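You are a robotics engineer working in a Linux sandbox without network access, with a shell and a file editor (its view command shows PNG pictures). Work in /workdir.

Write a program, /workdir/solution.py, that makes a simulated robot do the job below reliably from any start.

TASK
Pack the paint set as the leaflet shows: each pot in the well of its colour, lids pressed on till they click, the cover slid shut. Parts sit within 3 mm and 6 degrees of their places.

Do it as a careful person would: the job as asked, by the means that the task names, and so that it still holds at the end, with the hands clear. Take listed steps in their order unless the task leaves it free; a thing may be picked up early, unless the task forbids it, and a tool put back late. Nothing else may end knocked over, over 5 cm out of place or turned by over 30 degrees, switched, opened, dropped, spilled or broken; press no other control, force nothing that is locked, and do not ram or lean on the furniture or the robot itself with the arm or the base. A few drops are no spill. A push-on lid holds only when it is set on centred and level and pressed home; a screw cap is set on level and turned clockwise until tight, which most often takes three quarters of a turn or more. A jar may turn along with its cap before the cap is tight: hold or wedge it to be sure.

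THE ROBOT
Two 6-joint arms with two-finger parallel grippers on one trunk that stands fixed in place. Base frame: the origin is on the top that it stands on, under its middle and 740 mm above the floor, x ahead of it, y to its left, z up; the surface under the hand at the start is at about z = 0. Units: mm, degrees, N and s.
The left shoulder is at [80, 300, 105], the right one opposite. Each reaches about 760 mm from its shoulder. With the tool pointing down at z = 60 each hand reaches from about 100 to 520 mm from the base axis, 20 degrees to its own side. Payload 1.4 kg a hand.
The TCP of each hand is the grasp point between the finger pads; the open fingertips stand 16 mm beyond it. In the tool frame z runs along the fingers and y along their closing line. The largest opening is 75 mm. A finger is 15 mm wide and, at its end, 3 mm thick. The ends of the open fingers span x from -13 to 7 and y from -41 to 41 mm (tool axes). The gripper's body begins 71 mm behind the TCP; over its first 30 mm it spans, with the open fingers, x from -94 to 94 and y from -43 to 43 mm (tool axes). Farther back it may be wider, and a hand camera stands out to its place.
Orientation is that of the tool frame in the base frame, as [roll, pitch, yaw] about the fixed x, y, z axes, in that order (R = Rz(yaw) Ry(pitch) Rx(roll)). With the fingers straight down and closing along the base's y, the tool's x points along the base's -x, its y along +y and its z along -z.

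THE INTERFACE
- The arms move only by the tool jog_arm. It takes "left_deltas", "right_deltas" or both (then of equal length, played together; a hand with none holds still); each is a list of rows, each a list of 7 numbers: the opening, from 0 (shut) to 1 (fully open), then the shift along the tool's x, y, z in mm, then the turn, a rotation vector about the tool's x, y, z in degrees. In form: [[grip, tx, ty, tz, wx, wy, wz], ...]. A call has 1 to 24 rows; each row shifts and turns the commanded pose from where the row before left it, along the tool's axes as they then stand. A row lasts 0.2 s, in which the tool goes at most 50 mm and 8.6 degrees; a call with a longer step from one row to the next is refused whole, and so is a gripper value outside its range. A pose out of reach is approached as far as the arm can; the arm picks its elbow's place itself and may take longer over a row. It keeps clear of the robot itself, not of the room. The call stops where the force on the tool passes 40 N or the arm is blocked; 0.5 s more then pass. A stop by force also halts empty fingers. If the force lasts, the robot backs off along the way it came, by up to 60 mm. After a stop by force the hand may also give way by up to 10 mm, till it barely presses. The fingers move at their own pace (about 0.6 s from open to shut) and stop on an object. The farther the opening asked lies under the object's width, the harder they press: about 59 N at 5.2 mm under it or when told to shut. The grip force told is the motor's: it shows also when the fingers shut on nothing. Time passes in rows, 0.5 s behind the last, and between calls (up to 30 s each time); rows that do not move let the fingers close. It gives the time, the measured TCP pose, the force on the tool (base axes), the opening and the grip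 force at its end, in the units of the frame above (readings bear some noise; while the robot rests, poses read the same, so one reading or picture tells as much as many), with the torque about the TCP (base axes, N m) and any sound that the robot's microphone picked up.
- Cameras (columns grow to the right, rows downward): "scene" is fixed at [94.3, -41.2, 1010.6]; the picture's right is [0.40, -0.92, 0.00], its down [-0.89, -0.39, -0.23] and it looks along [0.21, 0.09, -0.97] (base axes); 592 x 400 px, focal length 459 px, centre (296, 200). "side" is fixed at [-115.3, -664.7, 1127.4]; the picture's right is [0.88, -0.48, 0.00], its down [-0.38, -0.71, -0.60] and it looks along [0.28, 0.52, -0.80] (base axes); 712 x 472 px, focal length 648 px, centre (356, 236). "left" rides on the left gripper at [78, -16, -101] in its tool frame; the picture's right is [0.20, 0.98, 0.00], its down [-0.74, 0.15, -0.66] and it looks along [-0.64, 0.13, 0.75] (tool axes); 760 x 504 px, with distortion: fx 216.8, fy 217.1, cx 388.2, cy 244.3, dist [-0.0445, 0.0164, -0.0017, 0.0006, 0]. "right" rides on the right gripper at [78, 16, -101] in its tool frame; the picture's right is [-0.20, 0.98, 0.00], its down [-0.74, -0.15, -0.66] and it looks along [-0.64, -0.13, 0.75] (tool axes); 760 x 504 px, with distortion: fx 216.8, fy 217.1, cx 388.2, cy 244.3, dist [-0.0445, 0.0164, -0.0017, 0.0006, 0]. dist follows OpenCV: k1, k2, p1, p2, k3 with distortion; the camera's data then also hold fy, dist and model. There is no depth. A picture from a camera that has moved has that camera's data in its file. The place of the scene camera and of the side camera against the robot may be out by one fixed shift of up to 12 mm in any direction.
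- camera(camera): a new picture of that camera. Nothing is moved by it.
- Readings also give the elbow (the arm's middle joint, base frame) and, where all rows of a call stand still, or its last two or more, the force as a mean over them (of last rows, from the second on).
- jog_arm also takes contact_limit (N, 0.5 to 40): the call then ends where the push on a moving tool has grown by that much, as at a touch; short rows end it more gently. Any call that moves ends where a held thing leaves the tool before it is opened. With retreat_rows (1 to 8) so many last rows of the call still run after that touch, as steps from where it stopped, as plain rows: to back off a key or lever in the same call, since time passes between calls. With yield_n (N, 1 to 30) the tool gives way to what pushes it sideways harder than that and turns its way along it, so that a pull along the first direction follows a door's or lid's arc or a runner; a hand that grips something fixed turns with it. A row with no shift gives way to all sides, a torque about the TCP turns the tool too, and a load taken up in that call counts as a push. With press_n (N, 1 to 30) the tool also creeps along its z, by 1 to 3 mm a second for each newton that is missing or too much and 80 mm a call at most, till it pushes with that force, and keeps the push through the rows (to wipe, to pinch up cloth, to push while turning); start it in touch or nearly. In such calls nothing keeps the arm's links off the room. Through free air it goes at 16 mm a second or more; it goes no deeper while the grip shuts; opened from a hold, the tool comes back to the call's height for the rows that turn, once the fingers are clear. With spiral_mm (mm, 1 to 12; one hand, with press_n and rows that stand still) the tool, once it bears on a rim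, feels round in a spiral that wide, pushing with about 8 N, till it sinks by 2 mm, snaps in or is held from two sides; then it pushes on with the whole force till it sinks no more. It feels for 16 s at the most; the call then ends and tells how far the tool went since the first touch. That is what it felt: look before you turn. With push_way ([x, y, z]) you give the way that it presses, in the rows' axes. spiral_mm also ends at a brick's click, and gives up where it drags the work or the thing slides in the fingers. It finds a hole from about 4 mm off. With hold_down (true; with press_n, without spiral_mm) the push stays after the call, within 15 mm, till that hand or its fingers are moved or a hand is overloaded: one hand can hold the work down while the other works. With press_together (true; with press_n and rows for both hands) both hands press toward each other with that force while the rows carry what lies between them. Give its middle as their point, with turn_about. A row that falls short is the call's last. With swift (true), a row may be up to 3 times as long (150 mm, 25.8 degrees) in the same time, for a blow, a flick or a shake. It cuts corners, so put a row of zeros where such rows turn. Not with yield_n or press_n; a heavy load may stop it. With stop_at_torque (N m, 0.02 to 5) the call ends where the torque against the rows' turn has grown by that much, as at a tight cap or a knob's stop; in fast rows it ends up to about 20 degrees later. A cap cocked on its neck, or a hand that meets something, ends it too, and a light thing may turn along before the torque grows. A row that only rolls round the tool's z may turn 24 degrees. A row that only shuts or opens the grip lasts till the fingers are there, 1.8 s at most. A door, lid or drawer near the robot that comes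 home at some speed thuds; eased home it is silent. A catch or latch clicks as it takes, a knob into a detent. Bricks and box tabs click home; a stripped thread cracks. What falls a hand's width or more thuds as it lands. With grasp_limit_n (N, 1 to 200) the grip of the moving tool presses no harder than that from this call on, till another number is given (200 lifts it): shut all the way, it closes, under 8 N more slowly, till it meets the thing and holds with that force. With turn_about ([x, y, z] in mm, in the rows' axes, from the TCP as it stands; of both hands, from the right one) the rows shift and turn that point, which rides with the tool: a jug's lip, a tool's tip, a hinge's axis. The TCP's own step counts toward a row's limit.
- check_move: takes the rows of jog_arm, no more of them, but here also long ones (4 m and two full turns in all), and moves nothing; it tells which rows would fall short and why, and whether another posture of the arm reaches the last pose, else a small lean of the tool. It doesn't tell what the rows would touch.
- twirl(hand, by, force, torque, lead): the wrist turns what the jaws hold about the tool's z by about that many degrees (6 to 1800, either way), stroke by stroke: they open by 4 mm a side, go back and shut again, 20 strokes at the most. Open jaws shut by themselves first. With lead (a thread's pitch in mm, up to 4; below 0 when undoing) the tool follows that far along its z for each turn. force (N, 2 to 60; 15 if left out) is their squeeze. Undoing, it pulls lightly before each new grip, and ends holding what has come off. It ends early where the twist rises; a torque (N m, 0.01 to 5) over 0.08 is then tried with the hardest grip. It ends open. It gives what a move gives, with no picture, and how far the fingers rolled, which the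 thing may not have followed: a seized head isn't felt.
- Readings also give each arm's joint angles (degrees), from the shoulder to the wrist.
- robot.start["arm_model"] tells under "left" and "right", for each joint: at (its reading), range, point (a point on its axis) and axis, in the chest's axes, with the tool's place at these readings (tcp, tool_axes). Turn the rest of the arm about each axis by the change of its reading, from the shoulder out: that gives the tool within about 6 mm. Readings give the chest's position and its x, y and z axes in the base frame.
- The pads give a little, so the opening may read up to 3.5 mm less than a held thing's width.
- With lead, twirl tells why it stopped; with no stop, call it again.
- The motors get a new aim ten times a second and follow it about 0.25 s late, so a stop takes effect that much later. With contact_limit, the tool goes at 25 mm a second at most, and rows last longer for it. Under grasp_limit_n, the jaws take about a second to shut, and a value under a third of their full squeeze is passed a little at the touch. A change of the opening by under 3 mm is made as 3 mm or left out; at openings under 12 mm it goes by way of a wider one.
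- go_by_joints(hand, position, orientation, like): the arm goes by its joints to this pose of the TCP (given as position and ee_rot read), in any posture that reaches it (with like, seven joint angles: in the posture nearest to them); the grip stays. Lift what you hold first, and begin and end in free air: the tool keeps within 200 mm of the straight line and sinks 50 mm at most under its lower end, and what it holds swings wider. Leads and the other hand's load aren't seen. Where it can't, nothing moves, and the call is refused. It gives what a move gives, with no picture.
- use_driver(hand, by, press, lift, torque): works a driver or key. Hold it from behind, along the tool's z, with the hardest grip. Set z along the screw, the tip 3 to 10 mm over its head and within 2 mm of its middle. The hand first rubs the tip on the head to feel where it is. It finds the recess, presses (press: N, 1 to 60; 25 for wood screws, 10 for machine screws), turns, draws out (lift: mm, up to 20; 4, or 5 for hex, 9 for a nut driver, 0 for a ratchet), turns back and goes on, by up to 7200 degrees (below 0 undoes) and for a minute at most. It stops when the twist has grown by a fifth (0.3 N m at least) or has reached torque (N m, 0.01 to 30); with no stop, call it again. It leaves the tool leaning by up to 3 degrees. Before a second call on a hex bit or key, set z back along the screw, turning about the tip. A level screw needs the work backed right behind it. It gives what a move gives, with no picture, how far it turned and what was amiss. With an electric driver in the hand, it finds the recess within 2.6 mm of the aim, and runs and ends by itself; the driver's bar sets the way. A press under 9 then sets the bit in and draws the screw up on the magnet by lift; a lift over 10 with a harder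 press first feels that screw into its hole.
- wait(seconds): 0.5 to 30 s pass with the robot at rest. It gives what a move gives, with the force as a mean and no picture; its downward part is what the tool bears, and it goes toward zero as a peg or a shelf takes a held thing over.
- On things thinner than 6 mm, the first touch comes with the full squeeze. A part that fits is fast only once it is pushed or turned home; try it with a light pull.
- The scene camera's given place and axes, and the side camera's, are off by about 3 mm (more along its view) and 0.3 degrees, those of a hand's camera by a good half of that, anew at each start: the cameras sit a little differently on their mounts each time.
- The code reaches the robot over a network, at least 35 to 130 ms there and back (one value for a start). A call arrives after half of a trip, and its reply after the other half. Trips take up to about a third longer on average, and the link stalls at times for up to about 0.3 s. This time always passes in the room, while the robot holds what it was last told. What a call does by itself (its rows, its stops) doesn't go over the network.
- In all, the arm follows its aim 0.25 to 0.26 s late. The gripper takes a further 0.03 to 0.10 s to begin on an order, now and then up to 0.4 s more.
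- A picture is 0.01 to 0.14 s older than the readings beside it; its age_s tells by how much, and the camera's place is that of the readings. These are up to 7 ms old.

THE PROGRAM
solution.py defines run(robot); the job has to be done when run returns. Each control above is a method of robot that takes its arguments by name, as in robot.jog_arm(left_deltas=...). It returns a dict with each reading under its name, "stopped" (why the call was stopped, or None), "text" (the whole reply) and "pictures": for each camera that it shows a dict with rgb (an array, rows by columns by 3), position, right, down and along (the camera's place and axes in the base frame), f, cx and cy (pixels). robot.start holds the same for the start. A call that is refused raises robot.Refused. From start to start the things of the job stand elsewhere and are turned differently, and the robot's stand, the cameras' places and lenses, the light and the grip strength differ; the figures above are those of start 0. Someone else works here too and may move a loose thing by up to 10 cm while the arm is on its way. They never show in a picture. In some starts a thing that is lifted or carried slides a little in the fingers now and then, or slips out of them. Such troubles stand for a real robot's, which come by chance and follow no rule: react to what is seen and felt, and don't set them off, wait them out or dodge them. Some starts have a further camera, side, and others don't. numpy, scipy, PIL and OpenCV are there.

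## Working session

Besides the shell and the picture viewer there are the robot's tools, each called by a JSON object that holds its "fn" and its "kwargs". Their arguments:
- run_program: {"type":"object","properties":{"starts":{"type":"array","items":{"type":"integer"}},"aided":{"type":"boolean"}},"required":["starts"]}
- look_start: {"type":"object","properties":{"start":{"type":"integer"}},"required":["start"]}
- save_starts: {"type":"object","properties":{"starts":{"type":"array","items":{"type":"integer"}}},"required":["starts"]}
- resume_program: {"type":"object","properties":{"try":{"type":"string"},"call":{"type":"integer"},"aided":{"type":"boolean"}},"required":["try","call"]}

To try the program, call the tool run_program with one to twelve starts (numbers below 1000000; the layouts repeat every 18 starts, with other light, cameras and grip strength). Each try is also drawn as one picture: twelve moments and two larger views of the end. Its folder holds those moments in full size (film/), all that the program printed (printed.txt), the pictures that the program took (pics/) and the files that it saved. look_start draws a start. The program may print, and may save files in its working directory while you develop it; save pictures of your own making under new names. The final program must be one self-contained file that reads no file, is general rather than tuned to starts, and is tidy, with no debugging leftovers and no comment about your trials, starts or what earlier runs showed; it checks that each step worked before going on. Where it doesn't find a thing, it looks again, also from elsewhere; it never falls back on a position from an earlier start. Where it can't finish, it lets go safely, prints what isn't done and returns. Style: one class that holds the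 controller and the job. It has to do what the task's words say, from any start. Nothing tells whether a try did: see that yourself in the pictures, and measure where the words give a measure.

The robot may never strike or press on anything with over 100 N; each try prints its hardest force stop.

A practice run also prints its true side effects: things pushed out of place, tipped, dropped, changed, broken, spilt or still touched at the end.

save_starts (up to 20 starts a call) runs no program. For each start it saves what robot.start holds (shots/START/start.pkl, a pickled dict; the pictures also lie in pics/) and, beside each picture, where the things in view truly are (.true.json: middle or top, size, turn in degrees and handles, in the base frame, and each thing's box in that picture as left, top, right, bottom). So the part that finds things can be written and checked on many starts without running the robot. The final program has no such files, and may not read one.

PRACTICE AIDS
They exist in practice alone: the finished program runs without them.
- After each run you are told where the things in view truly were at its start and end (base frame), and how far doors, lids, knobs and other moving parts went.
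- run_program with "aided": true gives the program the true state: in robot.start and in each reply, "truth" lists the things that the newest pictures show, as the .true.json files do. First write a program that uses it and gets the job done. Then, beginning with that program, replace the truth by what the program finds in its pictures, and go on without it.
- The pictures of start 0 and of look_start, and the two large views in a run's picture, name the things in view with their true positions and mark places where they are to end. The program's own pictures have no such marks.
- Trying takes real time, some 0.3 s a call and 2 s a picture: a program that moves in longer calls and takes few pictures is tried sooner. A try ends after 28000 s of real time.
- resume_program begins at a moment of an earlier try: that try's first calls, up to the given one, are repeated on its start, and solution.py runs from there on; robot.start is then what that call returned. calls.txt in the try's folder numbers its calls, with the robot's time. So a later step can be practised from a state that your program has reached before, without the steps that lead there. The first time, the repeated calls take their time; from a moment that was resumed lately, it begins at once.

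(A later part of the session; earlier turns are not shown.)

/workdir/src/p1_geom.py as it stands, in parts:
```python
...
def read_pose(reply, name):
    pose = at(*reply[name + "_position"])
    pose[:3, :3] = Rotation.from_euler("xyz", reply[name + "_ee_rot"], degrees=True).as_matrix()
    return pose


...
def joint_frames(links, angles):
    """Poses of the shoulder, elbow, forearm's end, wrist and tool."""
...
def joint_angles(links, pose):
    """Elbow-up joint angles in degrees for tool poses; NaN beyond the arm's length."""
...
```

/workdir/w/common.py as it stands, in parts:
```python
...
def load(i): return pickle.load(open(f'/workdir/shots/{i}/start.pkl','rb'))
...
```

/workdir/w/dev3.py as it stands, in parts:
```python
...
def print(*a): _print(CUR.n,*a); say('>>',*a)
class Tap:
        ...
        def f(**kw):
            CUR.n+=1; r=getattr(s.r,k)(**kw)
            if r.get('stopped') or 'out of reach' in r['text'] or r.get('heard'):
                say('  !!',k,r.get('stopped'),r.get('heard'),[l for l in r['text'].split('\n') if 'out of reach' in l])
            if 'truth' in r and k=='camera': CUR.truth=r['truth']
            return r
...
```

```bash
cd /workdir; sed -n '/# mark brush/,$p' runs/023_start39/dev.txt | cut -c1-420; echo; sed -n '/# mark long/,/# mark short divider 1/p' runs/023_start45/dev.txt | cut -c1-190; echo; sed -n '/# mark cover/,+24p' runs/023_start43/dev.txt | cut -c1-190;  sed -n '/# mark cover/,+24p' runs/023_start45/dev.txt | cut -c1-190
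```

```text
245 # mark brush
245 == brush right lean 18 hold 1 val 0.53 from [ 153  194    0 -109] goal None case [359  27  -1 -60]
250   !! jog_arm None None ['right hand out of reach, approached as far as the arm can: row 14 (row 14: the arm would meet the other arm; short by 8.0 mm and 1.0 degrees)']
250 >> brush: the right arm stopped short (out of reach)
251   !! jog_arm None None ['right hand out of reach, approached as far as the arm can: row 1 (row 1: the arm would meet the other arm; short by 3.0 mm and 1.0 degrees)']
251 >> the right arm stopped short (out of reach)
251 >> Not done: brush, lid of the red pot, lid of the yellow pot, lid of the green pot, lid of the blue pot, cover
251 >> real 535

30 # mark long divider
30 == long divider left lean 12 hold 0 val 0.83 from [289 201   3   0] goal None case [283 -97   0 -91]
37   spot case OK 480 0.94 [-1.6  1.9  6.   0.  -1.5 -1.1] z 6.0
39   spot case OK 519 0.95 [-3.1  1.5  2.5 -0.6 -1.6  0.4] z 2.5
45   spot case OK 540 0.92 [ 3.9 -1.9  2.7 -0.4 -1.3 -0.1] z 2.7
47   spot case OK 498 0.95 [-1.2  2.   4.1 -0.3 -1.4  0.3] z 4.1
49 calibrated left [ 0.  -0.8  0.8  0.9  1.1  0.7] [  75.5  -13.4 -102.7] 7
49 == long divider left lean 12 hold 0 val 0.94 from [289 201   3   0] goal None case [289 -83   0 -91]
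51   spot rack OK 562 0.98 [ 5.4 15.8 -0.6  0.3 -0.1  0.3] z -0.6
51 == long divider left lean 12 hold 0 val 0.95 from [294 217   2   0] goal None case [289 -83   0 -91]
53   spot rack OK 567 0.98 [-0.4 -0.1 -0.2  0.   0.1 -0.1] z -0.9
55   spot rack OK 503 0.96 [-1.3 -0.9 -0.1 -0.   0.1 -0. ] z -1.0
59   load 51 0.96 [-0.3  0.3  0.1 -0.1 -0.2 -0. ] slid -5 w 3.1
61   watch [-2.4  3.5 56.   0.3  0.  14.3] case 501 0.89 4.4 | load 50 0.95 [-0.4  0.2  0.2 -0.  -0.1 -0. ] slid -7 w 3.1 trim [0. 0. 0.]
63   watch [ 1.   0.1 25.5  0.1  0.3  0.3] case 489 0.97 1.4 | load 51 0.93 [-0.3  0.1  0.1  0.  -0.  -0.1] slid -2 w 3.1 trim [-0.4  0.1  0.4]
64   push [-0.1 -0.2 13.9  0.2  0.1  0.3] F [2.1, -5.2, 5.2]
65   push [ 0.5 -0.4  9.8  0.3 -0.1  0.2] F [3.4, -5.1, 10.2]
66   wiggle (3, 3, 0) [ 0.6  0.6  9.7  0.4 -1.   0.2] F [-5.4, 8.6, 0.7]
67   watch [ 0.6 -0.3  9.9  0.4  4.8 -0.1] case 430 0.95 1.2 | load 41 0.8 [-1.1  0.  -0.1 -0.   5.8 -0.4] slid 34 w 3.1 trim [-0.4  0.1  0.4]
69   spot case FAIL 439 0.5 [ 3.2  3.2  2.4 -0.6 -2.2 -0.1] z 1.0
69   spot case OK 431 0.97 [ 1.5  0.3  5.5 -1.3 -2.1  2.3] z 5.5
69   watch [ 0.8 -0.2 10.1  0.2  4.5 -0.1] case 431 0.97 7.4 | load 48 0.98 [ 0.1  0.  -0.   0.   0.  -0. ] slid 0 w 3.1 trim [ 0.3 -1.5  2. ]
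70   push [-5.1 -3.4 10.2 -0.8  2.1  0.2] F [1.1, -1.5, 2.7]
71   push [-2.6 -3.4  0.5 -0.5  0.7  0.1] F [3.1, -3.4, 4.4]
72   spot case OK 430 0.95 [-5.8 -3.1 -6.3  1.   2.3  0.4] z -0.9
72   watch [ 3.2 -0.3  8.6 -1.6 -1.4 -1. ] case 430 0.95 6.4 | load 33 1.0 [ 1.  -0.2  1.4 -0.   0.3 -0.6] slid 11 w 3.1 trim [ 0.3 -1.5  2. ]
74   spot case OK 471 0.95 [-4.1 -2.6  3.2  0.2  1.1  0.4] z 2.4
74   watch [ 1.7 -0.1 14.1 -1.1  2.9 -0.4] case 471 0.95 4.8 | load 43 0.86 [-0.4 -0.  -0.9 -0.1  3.6 -0.1] slid 24 w 3.1 trim [ 1.3 -1.6  3.6]
75   push [-4.4 -2.6 10.2 -0.8  1.8 -0. ] F [2.2, -3.3, 3.1]
76   push [-3.3 -2.1  2.6 -0.6  0.7  0.1] F [1.7, -1.2, 4.0]
77   wiggle (3, 3, 0) [ 1.5  0.1  1.4 -0.5 -0.1 -0.2] F [-3.1, 3.8, -1.9]
78   watch [ 1.9 -0.1  4.1 -0.3  0.9 -0.7] case 425 0.93 2.3 | load 33 0.97 [-0.1 -0.1 -0.1 -0.  -0.1 -0. ] slid -0 w 3.1 trim [ 1.3 -1.6  3.6]
80   watch [ 2.6  0.5 29.  -0.   0.4 -0.3] case 500 0.97 0.9 | load 59 0.86 [-0.3 -0.1 -0.   0.2 -0.  -0. ] slid 0 w 3.1 trim [ 0.9 -0.4  2.5]
81   push [ 1.9  0.2 20.1 -0.2 -0.1 -0.1] F [0.7, -1.2, 3.9]
82   wiggle (0, 4, 1.2) [ 2.2 -0.4 19.  -0.5 -0.5  0.1] F [-2.9, 5.6, 0.5]
83   wiggle (0, 6, 1.7999999999999998) [ 3.6  1.9 18.2 -0.  -0.6 -0.2] F [-2.8, 4.0, 0.4]
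84   wiggle (0, 9, 2.6999999999999997) [ 3.7  2.2 18.3  0.2 -0.6 -0.4] F [-2.7, 4.4, 0.2]
85   push [ 4.3  1.7 17.3  0.6 -1.1 -0.1] F [1.4, -2.0, 11.9]
86   wiggle (3, 3, 0) [ 5.4  1.4 17.5  0.8 -2.1 -0.2] F [-3.3, 5.1, 5.4]
87   spot case OK 486 0.94 [ 3.1 -1.3 -2.1 -0.1  0.2  0.6] z -1.9
87   watch [ 2.4  2.5 19.8  0.6 -2.3 -1. ] case 486 0.94 4.4 | load 34 0.89 [ 0.1 -0.1  0.2 -0.   0.1 -0.2] slid 1 w 3.1 trim [ 0.9 -0.4  2.5]
89   watch [ 2.6 -0.7 25.8  0.   0.1 -0.1] case 496 0.95 0.3 | load 50 0.85 [ 0.3 -0.  -0.1  0.2  0.1 -0.2] slid 1 w 3.1 trim [1.1 0.5 2.5]
89 >> long divider: the long divider does not go into its place
97 == long divider left lean 6 hold 1 val 0.63 from [273  55   0   0] goal None case [280 -71  -1 -89]
99   spot long divider OK 149 0.97 [ 2.2  0.2 -0.9 -0.3 -0.   0.6] z -0.9
101   spot long divider OK 133 0.96 [-0.2 -0.1  0.1  0.4  0.2 -0. ] z -0.8
105   load 45 0.96 [ 1.2 -0.2  0.8  0.   0.  -0. ] slid 1 w 3.1
107   watch [ 1.5 -0.3 56.1 -0.5  0.1 14.3] case 496 0.88 1.5 | load 45 0.94 [ 1.2 -0.3  0.7  0.   0.1  0. ] slid 3 w 3.1 trim [-0.1  0.3  0.5]
109   watch [-0.3  0.9 27.2  0.4 -0.3  0.3] case 471 0.93 2.1 | load 44 0.96 [ 1.1 -0.1  1.2  0.   0.  -0.1] slid 4 w 3.1 trim [ 0.2 -0.3  0.5]
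110   push [ 0.2  0.2 10.3  0.1 -0.3  0.1] F [-2.0, 5.3, 0.0]
111   push [ 0.9 -1.1 -0.2  0.1 -0.1  0.1] F [1.4, -1.7, 4.7]
112   watch [-1.  -0.2 -0.8  0.3 -0.1 -0.2] case 413 0.9 2.0 | load 40 0.97 [ 0.2 -0.4 -0.1  0.   0.  -0.1] slid -0 w 3.1 trim [ 0.2 -0.3  0.5]
115 # mark short divider 1

292 # mark cover
292 == cover right lean 12 hold 1 val 0.95 from [ 216 -733    0    9] goal None case [ 277 -382   -1  -87]
294   spot cover OK 287 0.95 [-3.3  2.8 -1.  -0.3 -0.3  1.5] z -1.0
296   spot cover OK 276 0.94 [-0.7  0.1 -0.8  0.2 -0.8 -0.2] z -1.9
300   load 245 0.96 [-0.2 -1.2  0.1 -0.   0.3  0.4] slid 2 w 13.1
302   watch [167.7  -3.9  18.9  -0.2   0.7  -0.5] case 757 0.81 1.7 | load 245 0.96 [-0.2 -1.3  0.  -0.1  0.4  0.4] slid 2 w 13.1 trim [ 1.2 -0.9  2.9]
304   watch [166.7  -0.7   9.2  -0.2  -0.3  -0.1] case 724 0.82 0.3 | load 245 0.98 [-0.3 -1.3  0.  -0.1  0.4  0.4] slid 2 w 13.1 trim [ 1.5 -1.2  2.8]
305   push [167.5  -0.3   0.5  -0.4  -0.5   0.1] F [1.7, -2.7, 1.7]
306   watch [167.4   0.2   1.3  -0.4  -0.5   0.1] case 709 0.79 0.6 | load 242 0.94 [-0.3 -1.3 -0.  -0.1  0.4  0.4] slid 2 w 13.1 trim [ 1.5 -1.2  2.8]
307   push [145.1   0.5   1.3  -0.3  -0.2   0. ] F [3.5, -5.2, 1.6]
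308   watch [145.    0.3   0.4  -0.3  -0.1   0.1] case 710 0.77 0.5 | load 223 0.94 [-0.4 -1.3 -0.  -0.1  0.3  0.3] slid 2 w 13.1 trim [ 1.5 -1.2  2.8]
309   push [111.6   0.7   0.8  -0.2  -0.   -0. ] F [3.1, -3.6, 0.9]
310   watch [112.    0.2   0.6  -0.4  -0.2  -0. ] case 675 0.79 0.9 | load 199 0.91 [-0.5 -1.3 -0.  -0.1  0.3  0.3] slid 2 w 13.1 trim [ 1.5 -1.2  2.8]
311   push [61.6  0.1  0.9 -0.5 -0.2 -0. ] F [2.3, -2.9, 1.4]
312   watch [61.9  0.1  0.9 -0.4 -0.2 -0. ] case 477 0.87 0.5 | load 158 0.89 [-0.3 -1.2 -0.  -0.1  0.4  0.3] slid 2 w 13.1 trim [ 1.5 -1.2  2.8]
313   push [22.7 -0.   1.1 -0.3 -0.2 -0.2] F [5.1, -3.8, 0.7]
314   watch [23.3 -0.5  1.  -0.4 -0.   0.1] case 280 0.93 1.2 | load 118 0.95 [-0.3 -1.2  0.1 -0.   0.5  0.3] slid 2 w 13.1 trim [ 1.5 -1.2  2.8]
315   push [ 0.8  1.2  1.  -0.  -0.  -0.1] F [4.6, -2.2, -0.1]
316   spot case OK 198 0.93 [-2.2  2.5 -4.6 -0.6  0.1 -0.3] z -4.5
316   watch [ 3.  -1.8  5.6  0.5 -0.   0.3] case 249 0.74 3.9 | load 120 0.91 [-0.2 -1.2  0.1 -0.   0.6  0.3] slid -31 w 13.1 trim [ 1.5 -1.2  2.8]
317   push [-1.2 -0.8  4.6 -0.1 -0.5 -0.5] F [-1.5, -4.7, 5.8]
318   spot case OK 239 0.97 [-5.5 -0.1  3.8  0.5 -0.  -0.2] z -0.7
318   watch [ 4.1 -0.1  0.6 -0.3 -0.  -0.3] case 239 0.97 5.7 | load 105 0.96 [-0.5 -1.1 -0.   0.3  1.1  0.4] slid 2 w 13.2 trim [ 1.5 -1.2  2.8]
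319   watch [ 4.1 -0.1  0.6 -0.3 -0.  -0.3] case 239 0.96 0.1 | load 105 0.95 [-0.5 -1.1 -0.1  0.3  1.1  0.4] slid 3 w 13.2 trim [ 1.5 -1.2  2.8]
319 >> cover: the cover does not go into its place
385 # mark cover
385 == cover right lean 6 hold 0 val 0.93 from [ 234 -455    0 -177] goal None case [274 -78   0 -90]
387   spot cover OK 227 0.92 [ 8.6 -3.9  1.2  0.4 -0.9 -1.1] z 1.2
389   spot cover OK 198 0.89 [-0.4 -0.8 -0.2  0.5 -0.1  0.2] z 1.0
393   load 187 0.93 [-0.9  0.3  0.9  0.3  0.1  0. ] slid 2 w 38.9
395   spot case FAIL 74 0.76 [ 0.7 -0.7  0.5  0.1 -0.   0.5] z 0.9
395 >> cover: the case is not where it was
406   locate case 1 0.8 [274 -79   0 -89]
406   locate cover 1 0.85 [ 272 -263    0    1]
406 == cover right lean 18 hold 0 val 0.82 from [ 272 -263    0    1] goal None case [274 -79   0 -89]
408   spot cover OK 250 0.92 [ 4.2 -1.6 -0.5  0.2 -0.4 -1. ] z -0.5
410   spot cover OK 199 0.89 [-0.1  1.1  0.2  0.2 -0.  -0.2] z -0.3
414   load 194 0.91 [ 0.2  0.2 -0.  -0.2  0.1 -0.1] slid 0 w 39.2
416   watch [170.7   4.5  21.6   0.    0.1   1.2] case 309 0.78 4.6 | load 194 0.91 [ 0.2  0.2 -0.1 -0.1  0.3 -0.1] slid 1 w 39.2 trim [ 1.8 -0.5  1.2]
418   watch [166.5  -0.7  10.2   0.3  -0.9  -0.4] case 309 0.79 1.9 | load 194 0.92 [ 0.2  0.2 -0.1 -0.2  0.2 -0.1] slid 1 w 39.2 trim [ 1.8 -0.7  0.3]
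419   push [167.7  -1.9   1.3  -0.7  -0.6  -0.2] F [0.2, 0.7, 4.1]
420   spot case FAIL 297 0.61 [ 0.6  0.7 -0.  -0.8 -0.4  0.2] z -0.2
420 >> cover: the case is not where it was
431   locate case 1 0.8 [274 -79   0 -89]
431   locate cover 1 0.85 [ 268 -262    0    2]
431 == cover right lean 6 hold 1 val 0.81 from [ 268 -262    0    2] goal None case [274 -79   0 -89]
434   spot cover OK 283 0.72 [-2.9  2.1  0.4 -0.4  0.3 -0.7] z 0.4
436   spot cover OK 273 0.95 [-0.4  0.4 -0.3  0.  -0.1 -0.2] z 0.2
440   load 249 0.94 [ 0.7 -0.6  0.7  0.1 -0.5 -0.1] slid 1 w 13.2
442   watch [167.2   3.   22.7  -0.4   0.    1.2] case 780 0.83 3.2 | load 249 0.82 [ 0.5 -0.7  0.8  0.  -0.5 -0.1] slid 1 w 13.2 trim [0.6 0.1 1.6]
```

```bash
cd /workdir; sed -n '/^442/,$p' runs/023_start45/dev.txt | cut -c1-190; ls runs/023_start45
```

```text
442   watch [167.2   3.   22.7  -0.4   0.    1.2] case 780 0.83 3.2 | load 249 0.82 [ 0.5 -0.7  0.8  0.  -0.5 -0.1] slid 1 w 13.2 trim [0.6 0.1 1.6]
444   watch [168.8   0.4  10.9  -0.1  -1.1  -0.4] case 715 0.81 2.1 | load 249 0.83 [ 0.5 -0.6  0.8  0.  -0.5 -0.1] slid 2 w 13.2 trim [ 0.6 -0.1  0.7]
445   push [167.8  -0.6   0.8  -0.3  -0.8   0.1] F [-0.4, -0.7, 5.7]
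446   watch [167.1  -0.7   1.1  -0.   -0.5   0.2] case 718 0.81 0.6 | load 242 0.79 [ 0.3 -0.5  0.8  0.2 -0.2 -0. ] slid 2 w 13.2 trim [ 0.6 -0.1  0.7]
447   push [144.6   0.1   1.1  -0.   -0.5  -0.1] F [-4.3, -2.8, -2.3]
448   watch [145.    0.    0.9  -0.1  -0.4  -0.2] case 702 0.84 0.6 | load 234 0.82 [ 0.1 -0.6  0.8  0.2 -0.1 -0. ] slid 2 w 13.2 trim [ 0.6 -0.1  0.7]
449   push [111.5   0.7   1.   -0.4  -0.1  -0.2] F [-6.0, -2.5, -1.1]
450   watch [112.1  -0.3   0.9  -0.5  -0.2  -0.5] case 665 0.86 1.3 | load 201 0.83 [ 0.1 -0.6  0.7  0.2 -0.1 -0. ] slid 1 w 13.2 trim [ 0.6 -0.1  0.7]
451   push [60.4  1.1  0.8  0.1 -0.3  0.3] F [-3.0, -3.8, -0.2]
452   watch [60.9  0.1  1.   0.  -0.1  0.2] case 451 0.88 1.3 | load 162 0.85 [ 0.1 -0.5  0.8  0.3  0.1  0. ] slid 2 w 13.2 trim [ 0.6 -0.1  0.7]
453   push [20.2 -0.   1.7 -0.4 -0.1 -0.1] F [1.5, -0.2, 1.6]
454   watch [19.9  0.1  1.1 -0.3 -0.3 -0.2] case 272 0.93 0.5 | load 130 0.9 [ 0.2 -0.5  0.8  0.3  0.2  0.1] slid 2 w 13.2 trim [ 0.6 -0.1  0.7]
455   push [ 1.1  0.8  0.9 -0.4 -0.4  0. ] F [-5.5, -6.4, -2.5]
456   watch [ 1.5  0.7  0.4 -0.6 -0.9 -0.4] case 272 0.76 0.6 | load 77 0.91 [ 0.5 -0.  -0.2 -0.  -0.2 -0.3] slid 0 w 13.2 trim [ 0.6 -0.1  0.7]
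457   push [-3.5  0.9  0.6 -0.5 -0.7 -0.3] F [2.0, -1.2, -0.5]
458   spot case OK 240 0.95 [-3.5  0.3  0.2  0.   0.2  0. ] z -0.6
458   watch [-0.1  0.7  0.4 -0.6 -0.9 -0.4] case 270 0.78 3.5 | load 76 0.92 [ 0.5 -0.  -0.2 -0.1 -0.2 -0.3] slid -0 w 13.2 trim [ 0.6 -0.1  0.7]
459   watch [-0.1  0.7  0.4 -0.6 -0.9 -0.4] case 240 0.95 0.0 | load 76 0.92 [ 0.5 -0.  -0.2 -0.1 -0.3 -0.3] slid 0 w 13.2 trim [ 0.6 -0.1  0.7]
465 >> The paint set is packed.
465 >> real 1091
calls.txt
dev.txt
film
film.png
log.pkl
pics
printed.txt
solution.py
```

```bash
cd /workdir/w; cat > z3.py <<'E'
exec(open('/workdir/w/dbg.py').read().split('def why')[0])
import pickle,zlib
L=pickle.load(open('/workdir/runs/023_start39/log.pkl','rb'))
m=[x for x in L['moves'] if x['n']==250][0]; r=m['r']
s=Record(**pickle.loads(zlib.decompress(L['states'][245])))
for a in s.arms:
    q=joint_angles(a.links,read_pose(r,a.name)); print(a.name,a.links.base,q, [f[:3,3].round() for f in joint_frames(a.links,q)])
print(r['text'])
E
python z3.py; cat dbg.py dry.py | head -90
```

```text
left [ 60.  300.1] [  90.21 -113.62   92.42    1.44    1.22    4.79] [array([ 60., 320., 105.]), array([ 60., 214., 347.]), array([ 59., 450., 438.]), array([ 59., 475., 369.]), array([ 59., 490., 197.])]
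right [  60.  -299.9] [ 77.   -41.58  28.64  -4.29  -0.44 -10.8 ] [array([  64., -280.,  105.]), array([109., -88., 280.]), array([164., 151., 337.]), array([169., 173., 266.]), array([164., 182.,  94.])]
clock: 443.1
left_position: [59.4, 489.6, 197.2]
left_ee_rot: [-179.5, 19.8, -84.7]
left_force: [0.8, 1.6, -0.6]
left_wrist_torque: [-0.02, 0.02, -0.01]
left_grip_width: 36.7
left_gripper_force: 0.0
left_joint angles: [-90.2, -23.6, 0.0, 106.1, 77.7, 91.2, 4.8]
left_elbow: [60.1, 213.9, 346.9]
right_position: [164.2, 182.2, 94.4]
right_ee_rot: [177.1, 17.0, -114.3]
right_force: [0.0, -14.8, -4.7]
right_wrist_torque: [0.16, -0.01, 0.02]
right_grip_width: 33.6
right_gripper_force: 0.1
right_joint angles: [77.0, 48.5, 0.0, 42.3, 72.0, 90.4, 10.8]
right_elbow: [108.9, -88.0, 280.0]
right hand out of reach, approached as far as the arm can: row 14 (row 14: the arm would meet the other arm; short by 8.0 mm and 1.0 degrees)
right joints allow a turn about the tool's z of: [110.0, 0.0]
the right forearm leant on something, up to 8 N
chest position: [0.0, 0.1, 105.1]
chest axes: [[1.0, 0.0, 0.0], [0.0, 1.0, 0.0], [0.0, 0.0, 1.0]]
from dry import *
def mk(i):
    r=R(); r.start=load(i); s=Dry(r); s.i=i; s.out=[]; s.noise=0; s.rng=np.random.default_rng(0); s.survey(); return s
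def why(s,thing,arm,pose=None,ign=(),n=5):
    pose=thing.pose if pose is None else pose
    grips=stances(thing,pose)[:,None]@thing.holds@thing.asides; tools=np.stack([hover(grips,CRUISE),hover(grips,44),grips],2)
    a=joint_angles(arm.links,tools)-arm.offsets; rm=room(arm.links,a).min(-1); bg=np.nan_to_num(body_gap(arm.links,a),nan=-99); bgm=bg.min(-1)
    c,r=hand_balls(thing.openings[:,None]); radii=r*np.where(r>15,1.08,1); S=s.obstacles(thing,*ign); P=apply(tools,c)
    fr=(clearance(P,S,55)-radii); f=fr.min((2,3)); g=lambda m,*k:np.interp(m,(-200,*k),(-1,0,.1,1))
    v=np.min([g(rm,2,5,20),g(bgm,-3,6,18),g(f,-4,.5,4.5)],0)
    for k in np.argsort(-v.ravel())[:n]:
        i,j=np.unravel_index(k,v.shape); st,b=np.unravel_index(fr[i,j].argmin(),fr[i,j].shape)
        print('  %.2f head %d lean %d aside %d room %.0f free %.1f'%(v[i,j],yaw_of(grips[i,j]@DOWN),LEANS[j%len(LEANS)],thing.asides[j,1,3],rm[i,j],f[i,j]),'gap',bg[i,j].round(),'st',st,'ball',c[j,0,b].round(),'at',P[i,j,st,b].round(),a[i,j,2].round())
if __name__=='__main__':
    s=mk(8); print(s.bench[-2].corners[:2]); why(s,s.parts[8],s.arms[1])
    s=mk(12); print(s.bench[-2].corners[:2]); why(s,s.parts[8],s.arms[0])
    s=mk(14); print(14); why(s,s.parts[9],s.arms[1],ign=s.parts[:9]); print('no case'); why(s,s.parts[9],s.arms[1],ign=[s.case]+s.parts[:9])
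    s=mk(6); print(6); why(s,s.parts[11],s.arms[1],ign=s.parts[:9])
    s=mk(17); print(17); why(s,s.parts[9],s.arms[1],ign=s.parts[:9])
from lib import *
exec(compile(open('/workdir/src/p4_robot.py').read(),'p4','exec'))
class R:
    Refused=KeyError
class Dry(Packer):
    calls=0
    def jog(s,arm,steps,**o):
        s.calls+=1; s.reply=dict(s.reply); c=arm.command
        s.reply[arm.name+'_position']=c[:3,3]; s.reply[arm.name+'_ee_rot']=Rotation.from_matrix(c[:3,:3]).as_euler('xyz',degrees=True); s.reply[arm.name+'_grip_width']=arm.width or s.w; s.clicked=s.clicked or c[2,3]<32
    def settle(s,arm): pass
    def look(s,arm): s.calls+=1
    def seek(s,*a): return True
    def watch_load(s,*a): pass
    def calibrate_camera(s,arm): pass
    def calibrate(s,arm):
        n=s.calls; s.sightings+=[Record(arm=arm)]*3; Packer.calibrate(s,arm); s.out.append('CAL%s%d'%(arm.name[0],s.calls-n))
    def calibrate_joints(s,arm): pass
    def align_overview(s): s.park(s.working)
    def is_home(s,*a): s.calls+=1; return True
    def miss(s,*a): return np.zeros(6)
    def follow(s,arm,poses,touching=False):
        Packer.follow(s,arm,poses,True); a=joint_angles(arm.links,np.asarray(poses))-arm.offsets
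        if body_gap(arm.links,a).min()<5 or room(arm.links,a).min()<2: s.out.append('[gap %d room %d]'%(body_gap(arm.links,a).min(),room(arm.links,a).min()))
    def survey(s):
        for arm in s.arms: s.park(arm)
        s.working=None
        if s.rack.pose is not None: return
        T={}
        for t in truth(s.i): T.setdefault(t['name'],[]).append(levelled(tpose(t)))
        s.case.pose=T['paint case'][0]; P=s.parts; s.rack.pose=T['long divider'][0]
        V=[view_of(p,camera_pose(p)) for k,p in sorted(s.robot.start['pictures'].items()) if k in('scene','side')]
        from scipy.optimize import linear_sum_assignment
        g=grid(np.arange(-18,19,3),np.arange(-18,19,3),[25])
        M=np.array([[sum((colours_at(w,apply(q,g))[0]==p.shape.colour).sum() for w in V) for q in T['paint pot']] for p in P[4:8]])
        for i,j in zip(*linear_sum_assignment(-M)): P[4+i].pose=T['paint pot'][j]
        P[8].pose=T['chunky brush'][0]; P[13].pose=T['sliding cover'][0]
        for p,q in zip(P[9:13],T['pot lid']): p.pose=q
        for t in s.standing():
            if not t.holder and t is not s.rack: t.pose=at(*s.rng.normal(0,s.noise,2))@t.pose
        for v in V: v.hiding=[]
        V[0].hiding=[x for a in s.arms for x in arm_solids(joint_frames(a.links,joint_angles(a.links,read_pose(s.robot.start,a.name))))]; s.furnish(V[0])
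    def carry_out(s,plan):
        thing=plan.thing
        if plan.value>0 and plan.arm.calibrated:
            s.w=thing.widths[plan.hold]
            s.out.append('%s:%s%d%s/%.2f'%(thing.kind[:3],plan.arm.name[0].upper(),LEANS[plan.hold%len(LEANS)],'abcdef'[plan.hold//len(LEANS)].strip('a'),plan.value)+('' if plan.goal is None else '->(%d,%d,%d)'%(*plan.goal[:2,3],yaw_of(plan.goal))))
        Packer.carry_out(s,plan)
if __name__=='__main__':
  for i in (map(int,sys.argv[2:]) if sys.argv[2:] else range(18)):
    r=R(); r.start=load(i); s=Dry(r); s.i=i; s.out=[]; s.noise=float(sys.argv[1]); s.rng=np.random.default_rng(i+int(time.time())); t0=time.time(); s.work(); print(i,' '.join(s.out),'| calls',s.calls,'%.0fs'%(time.time()-t0),flush=True)
```

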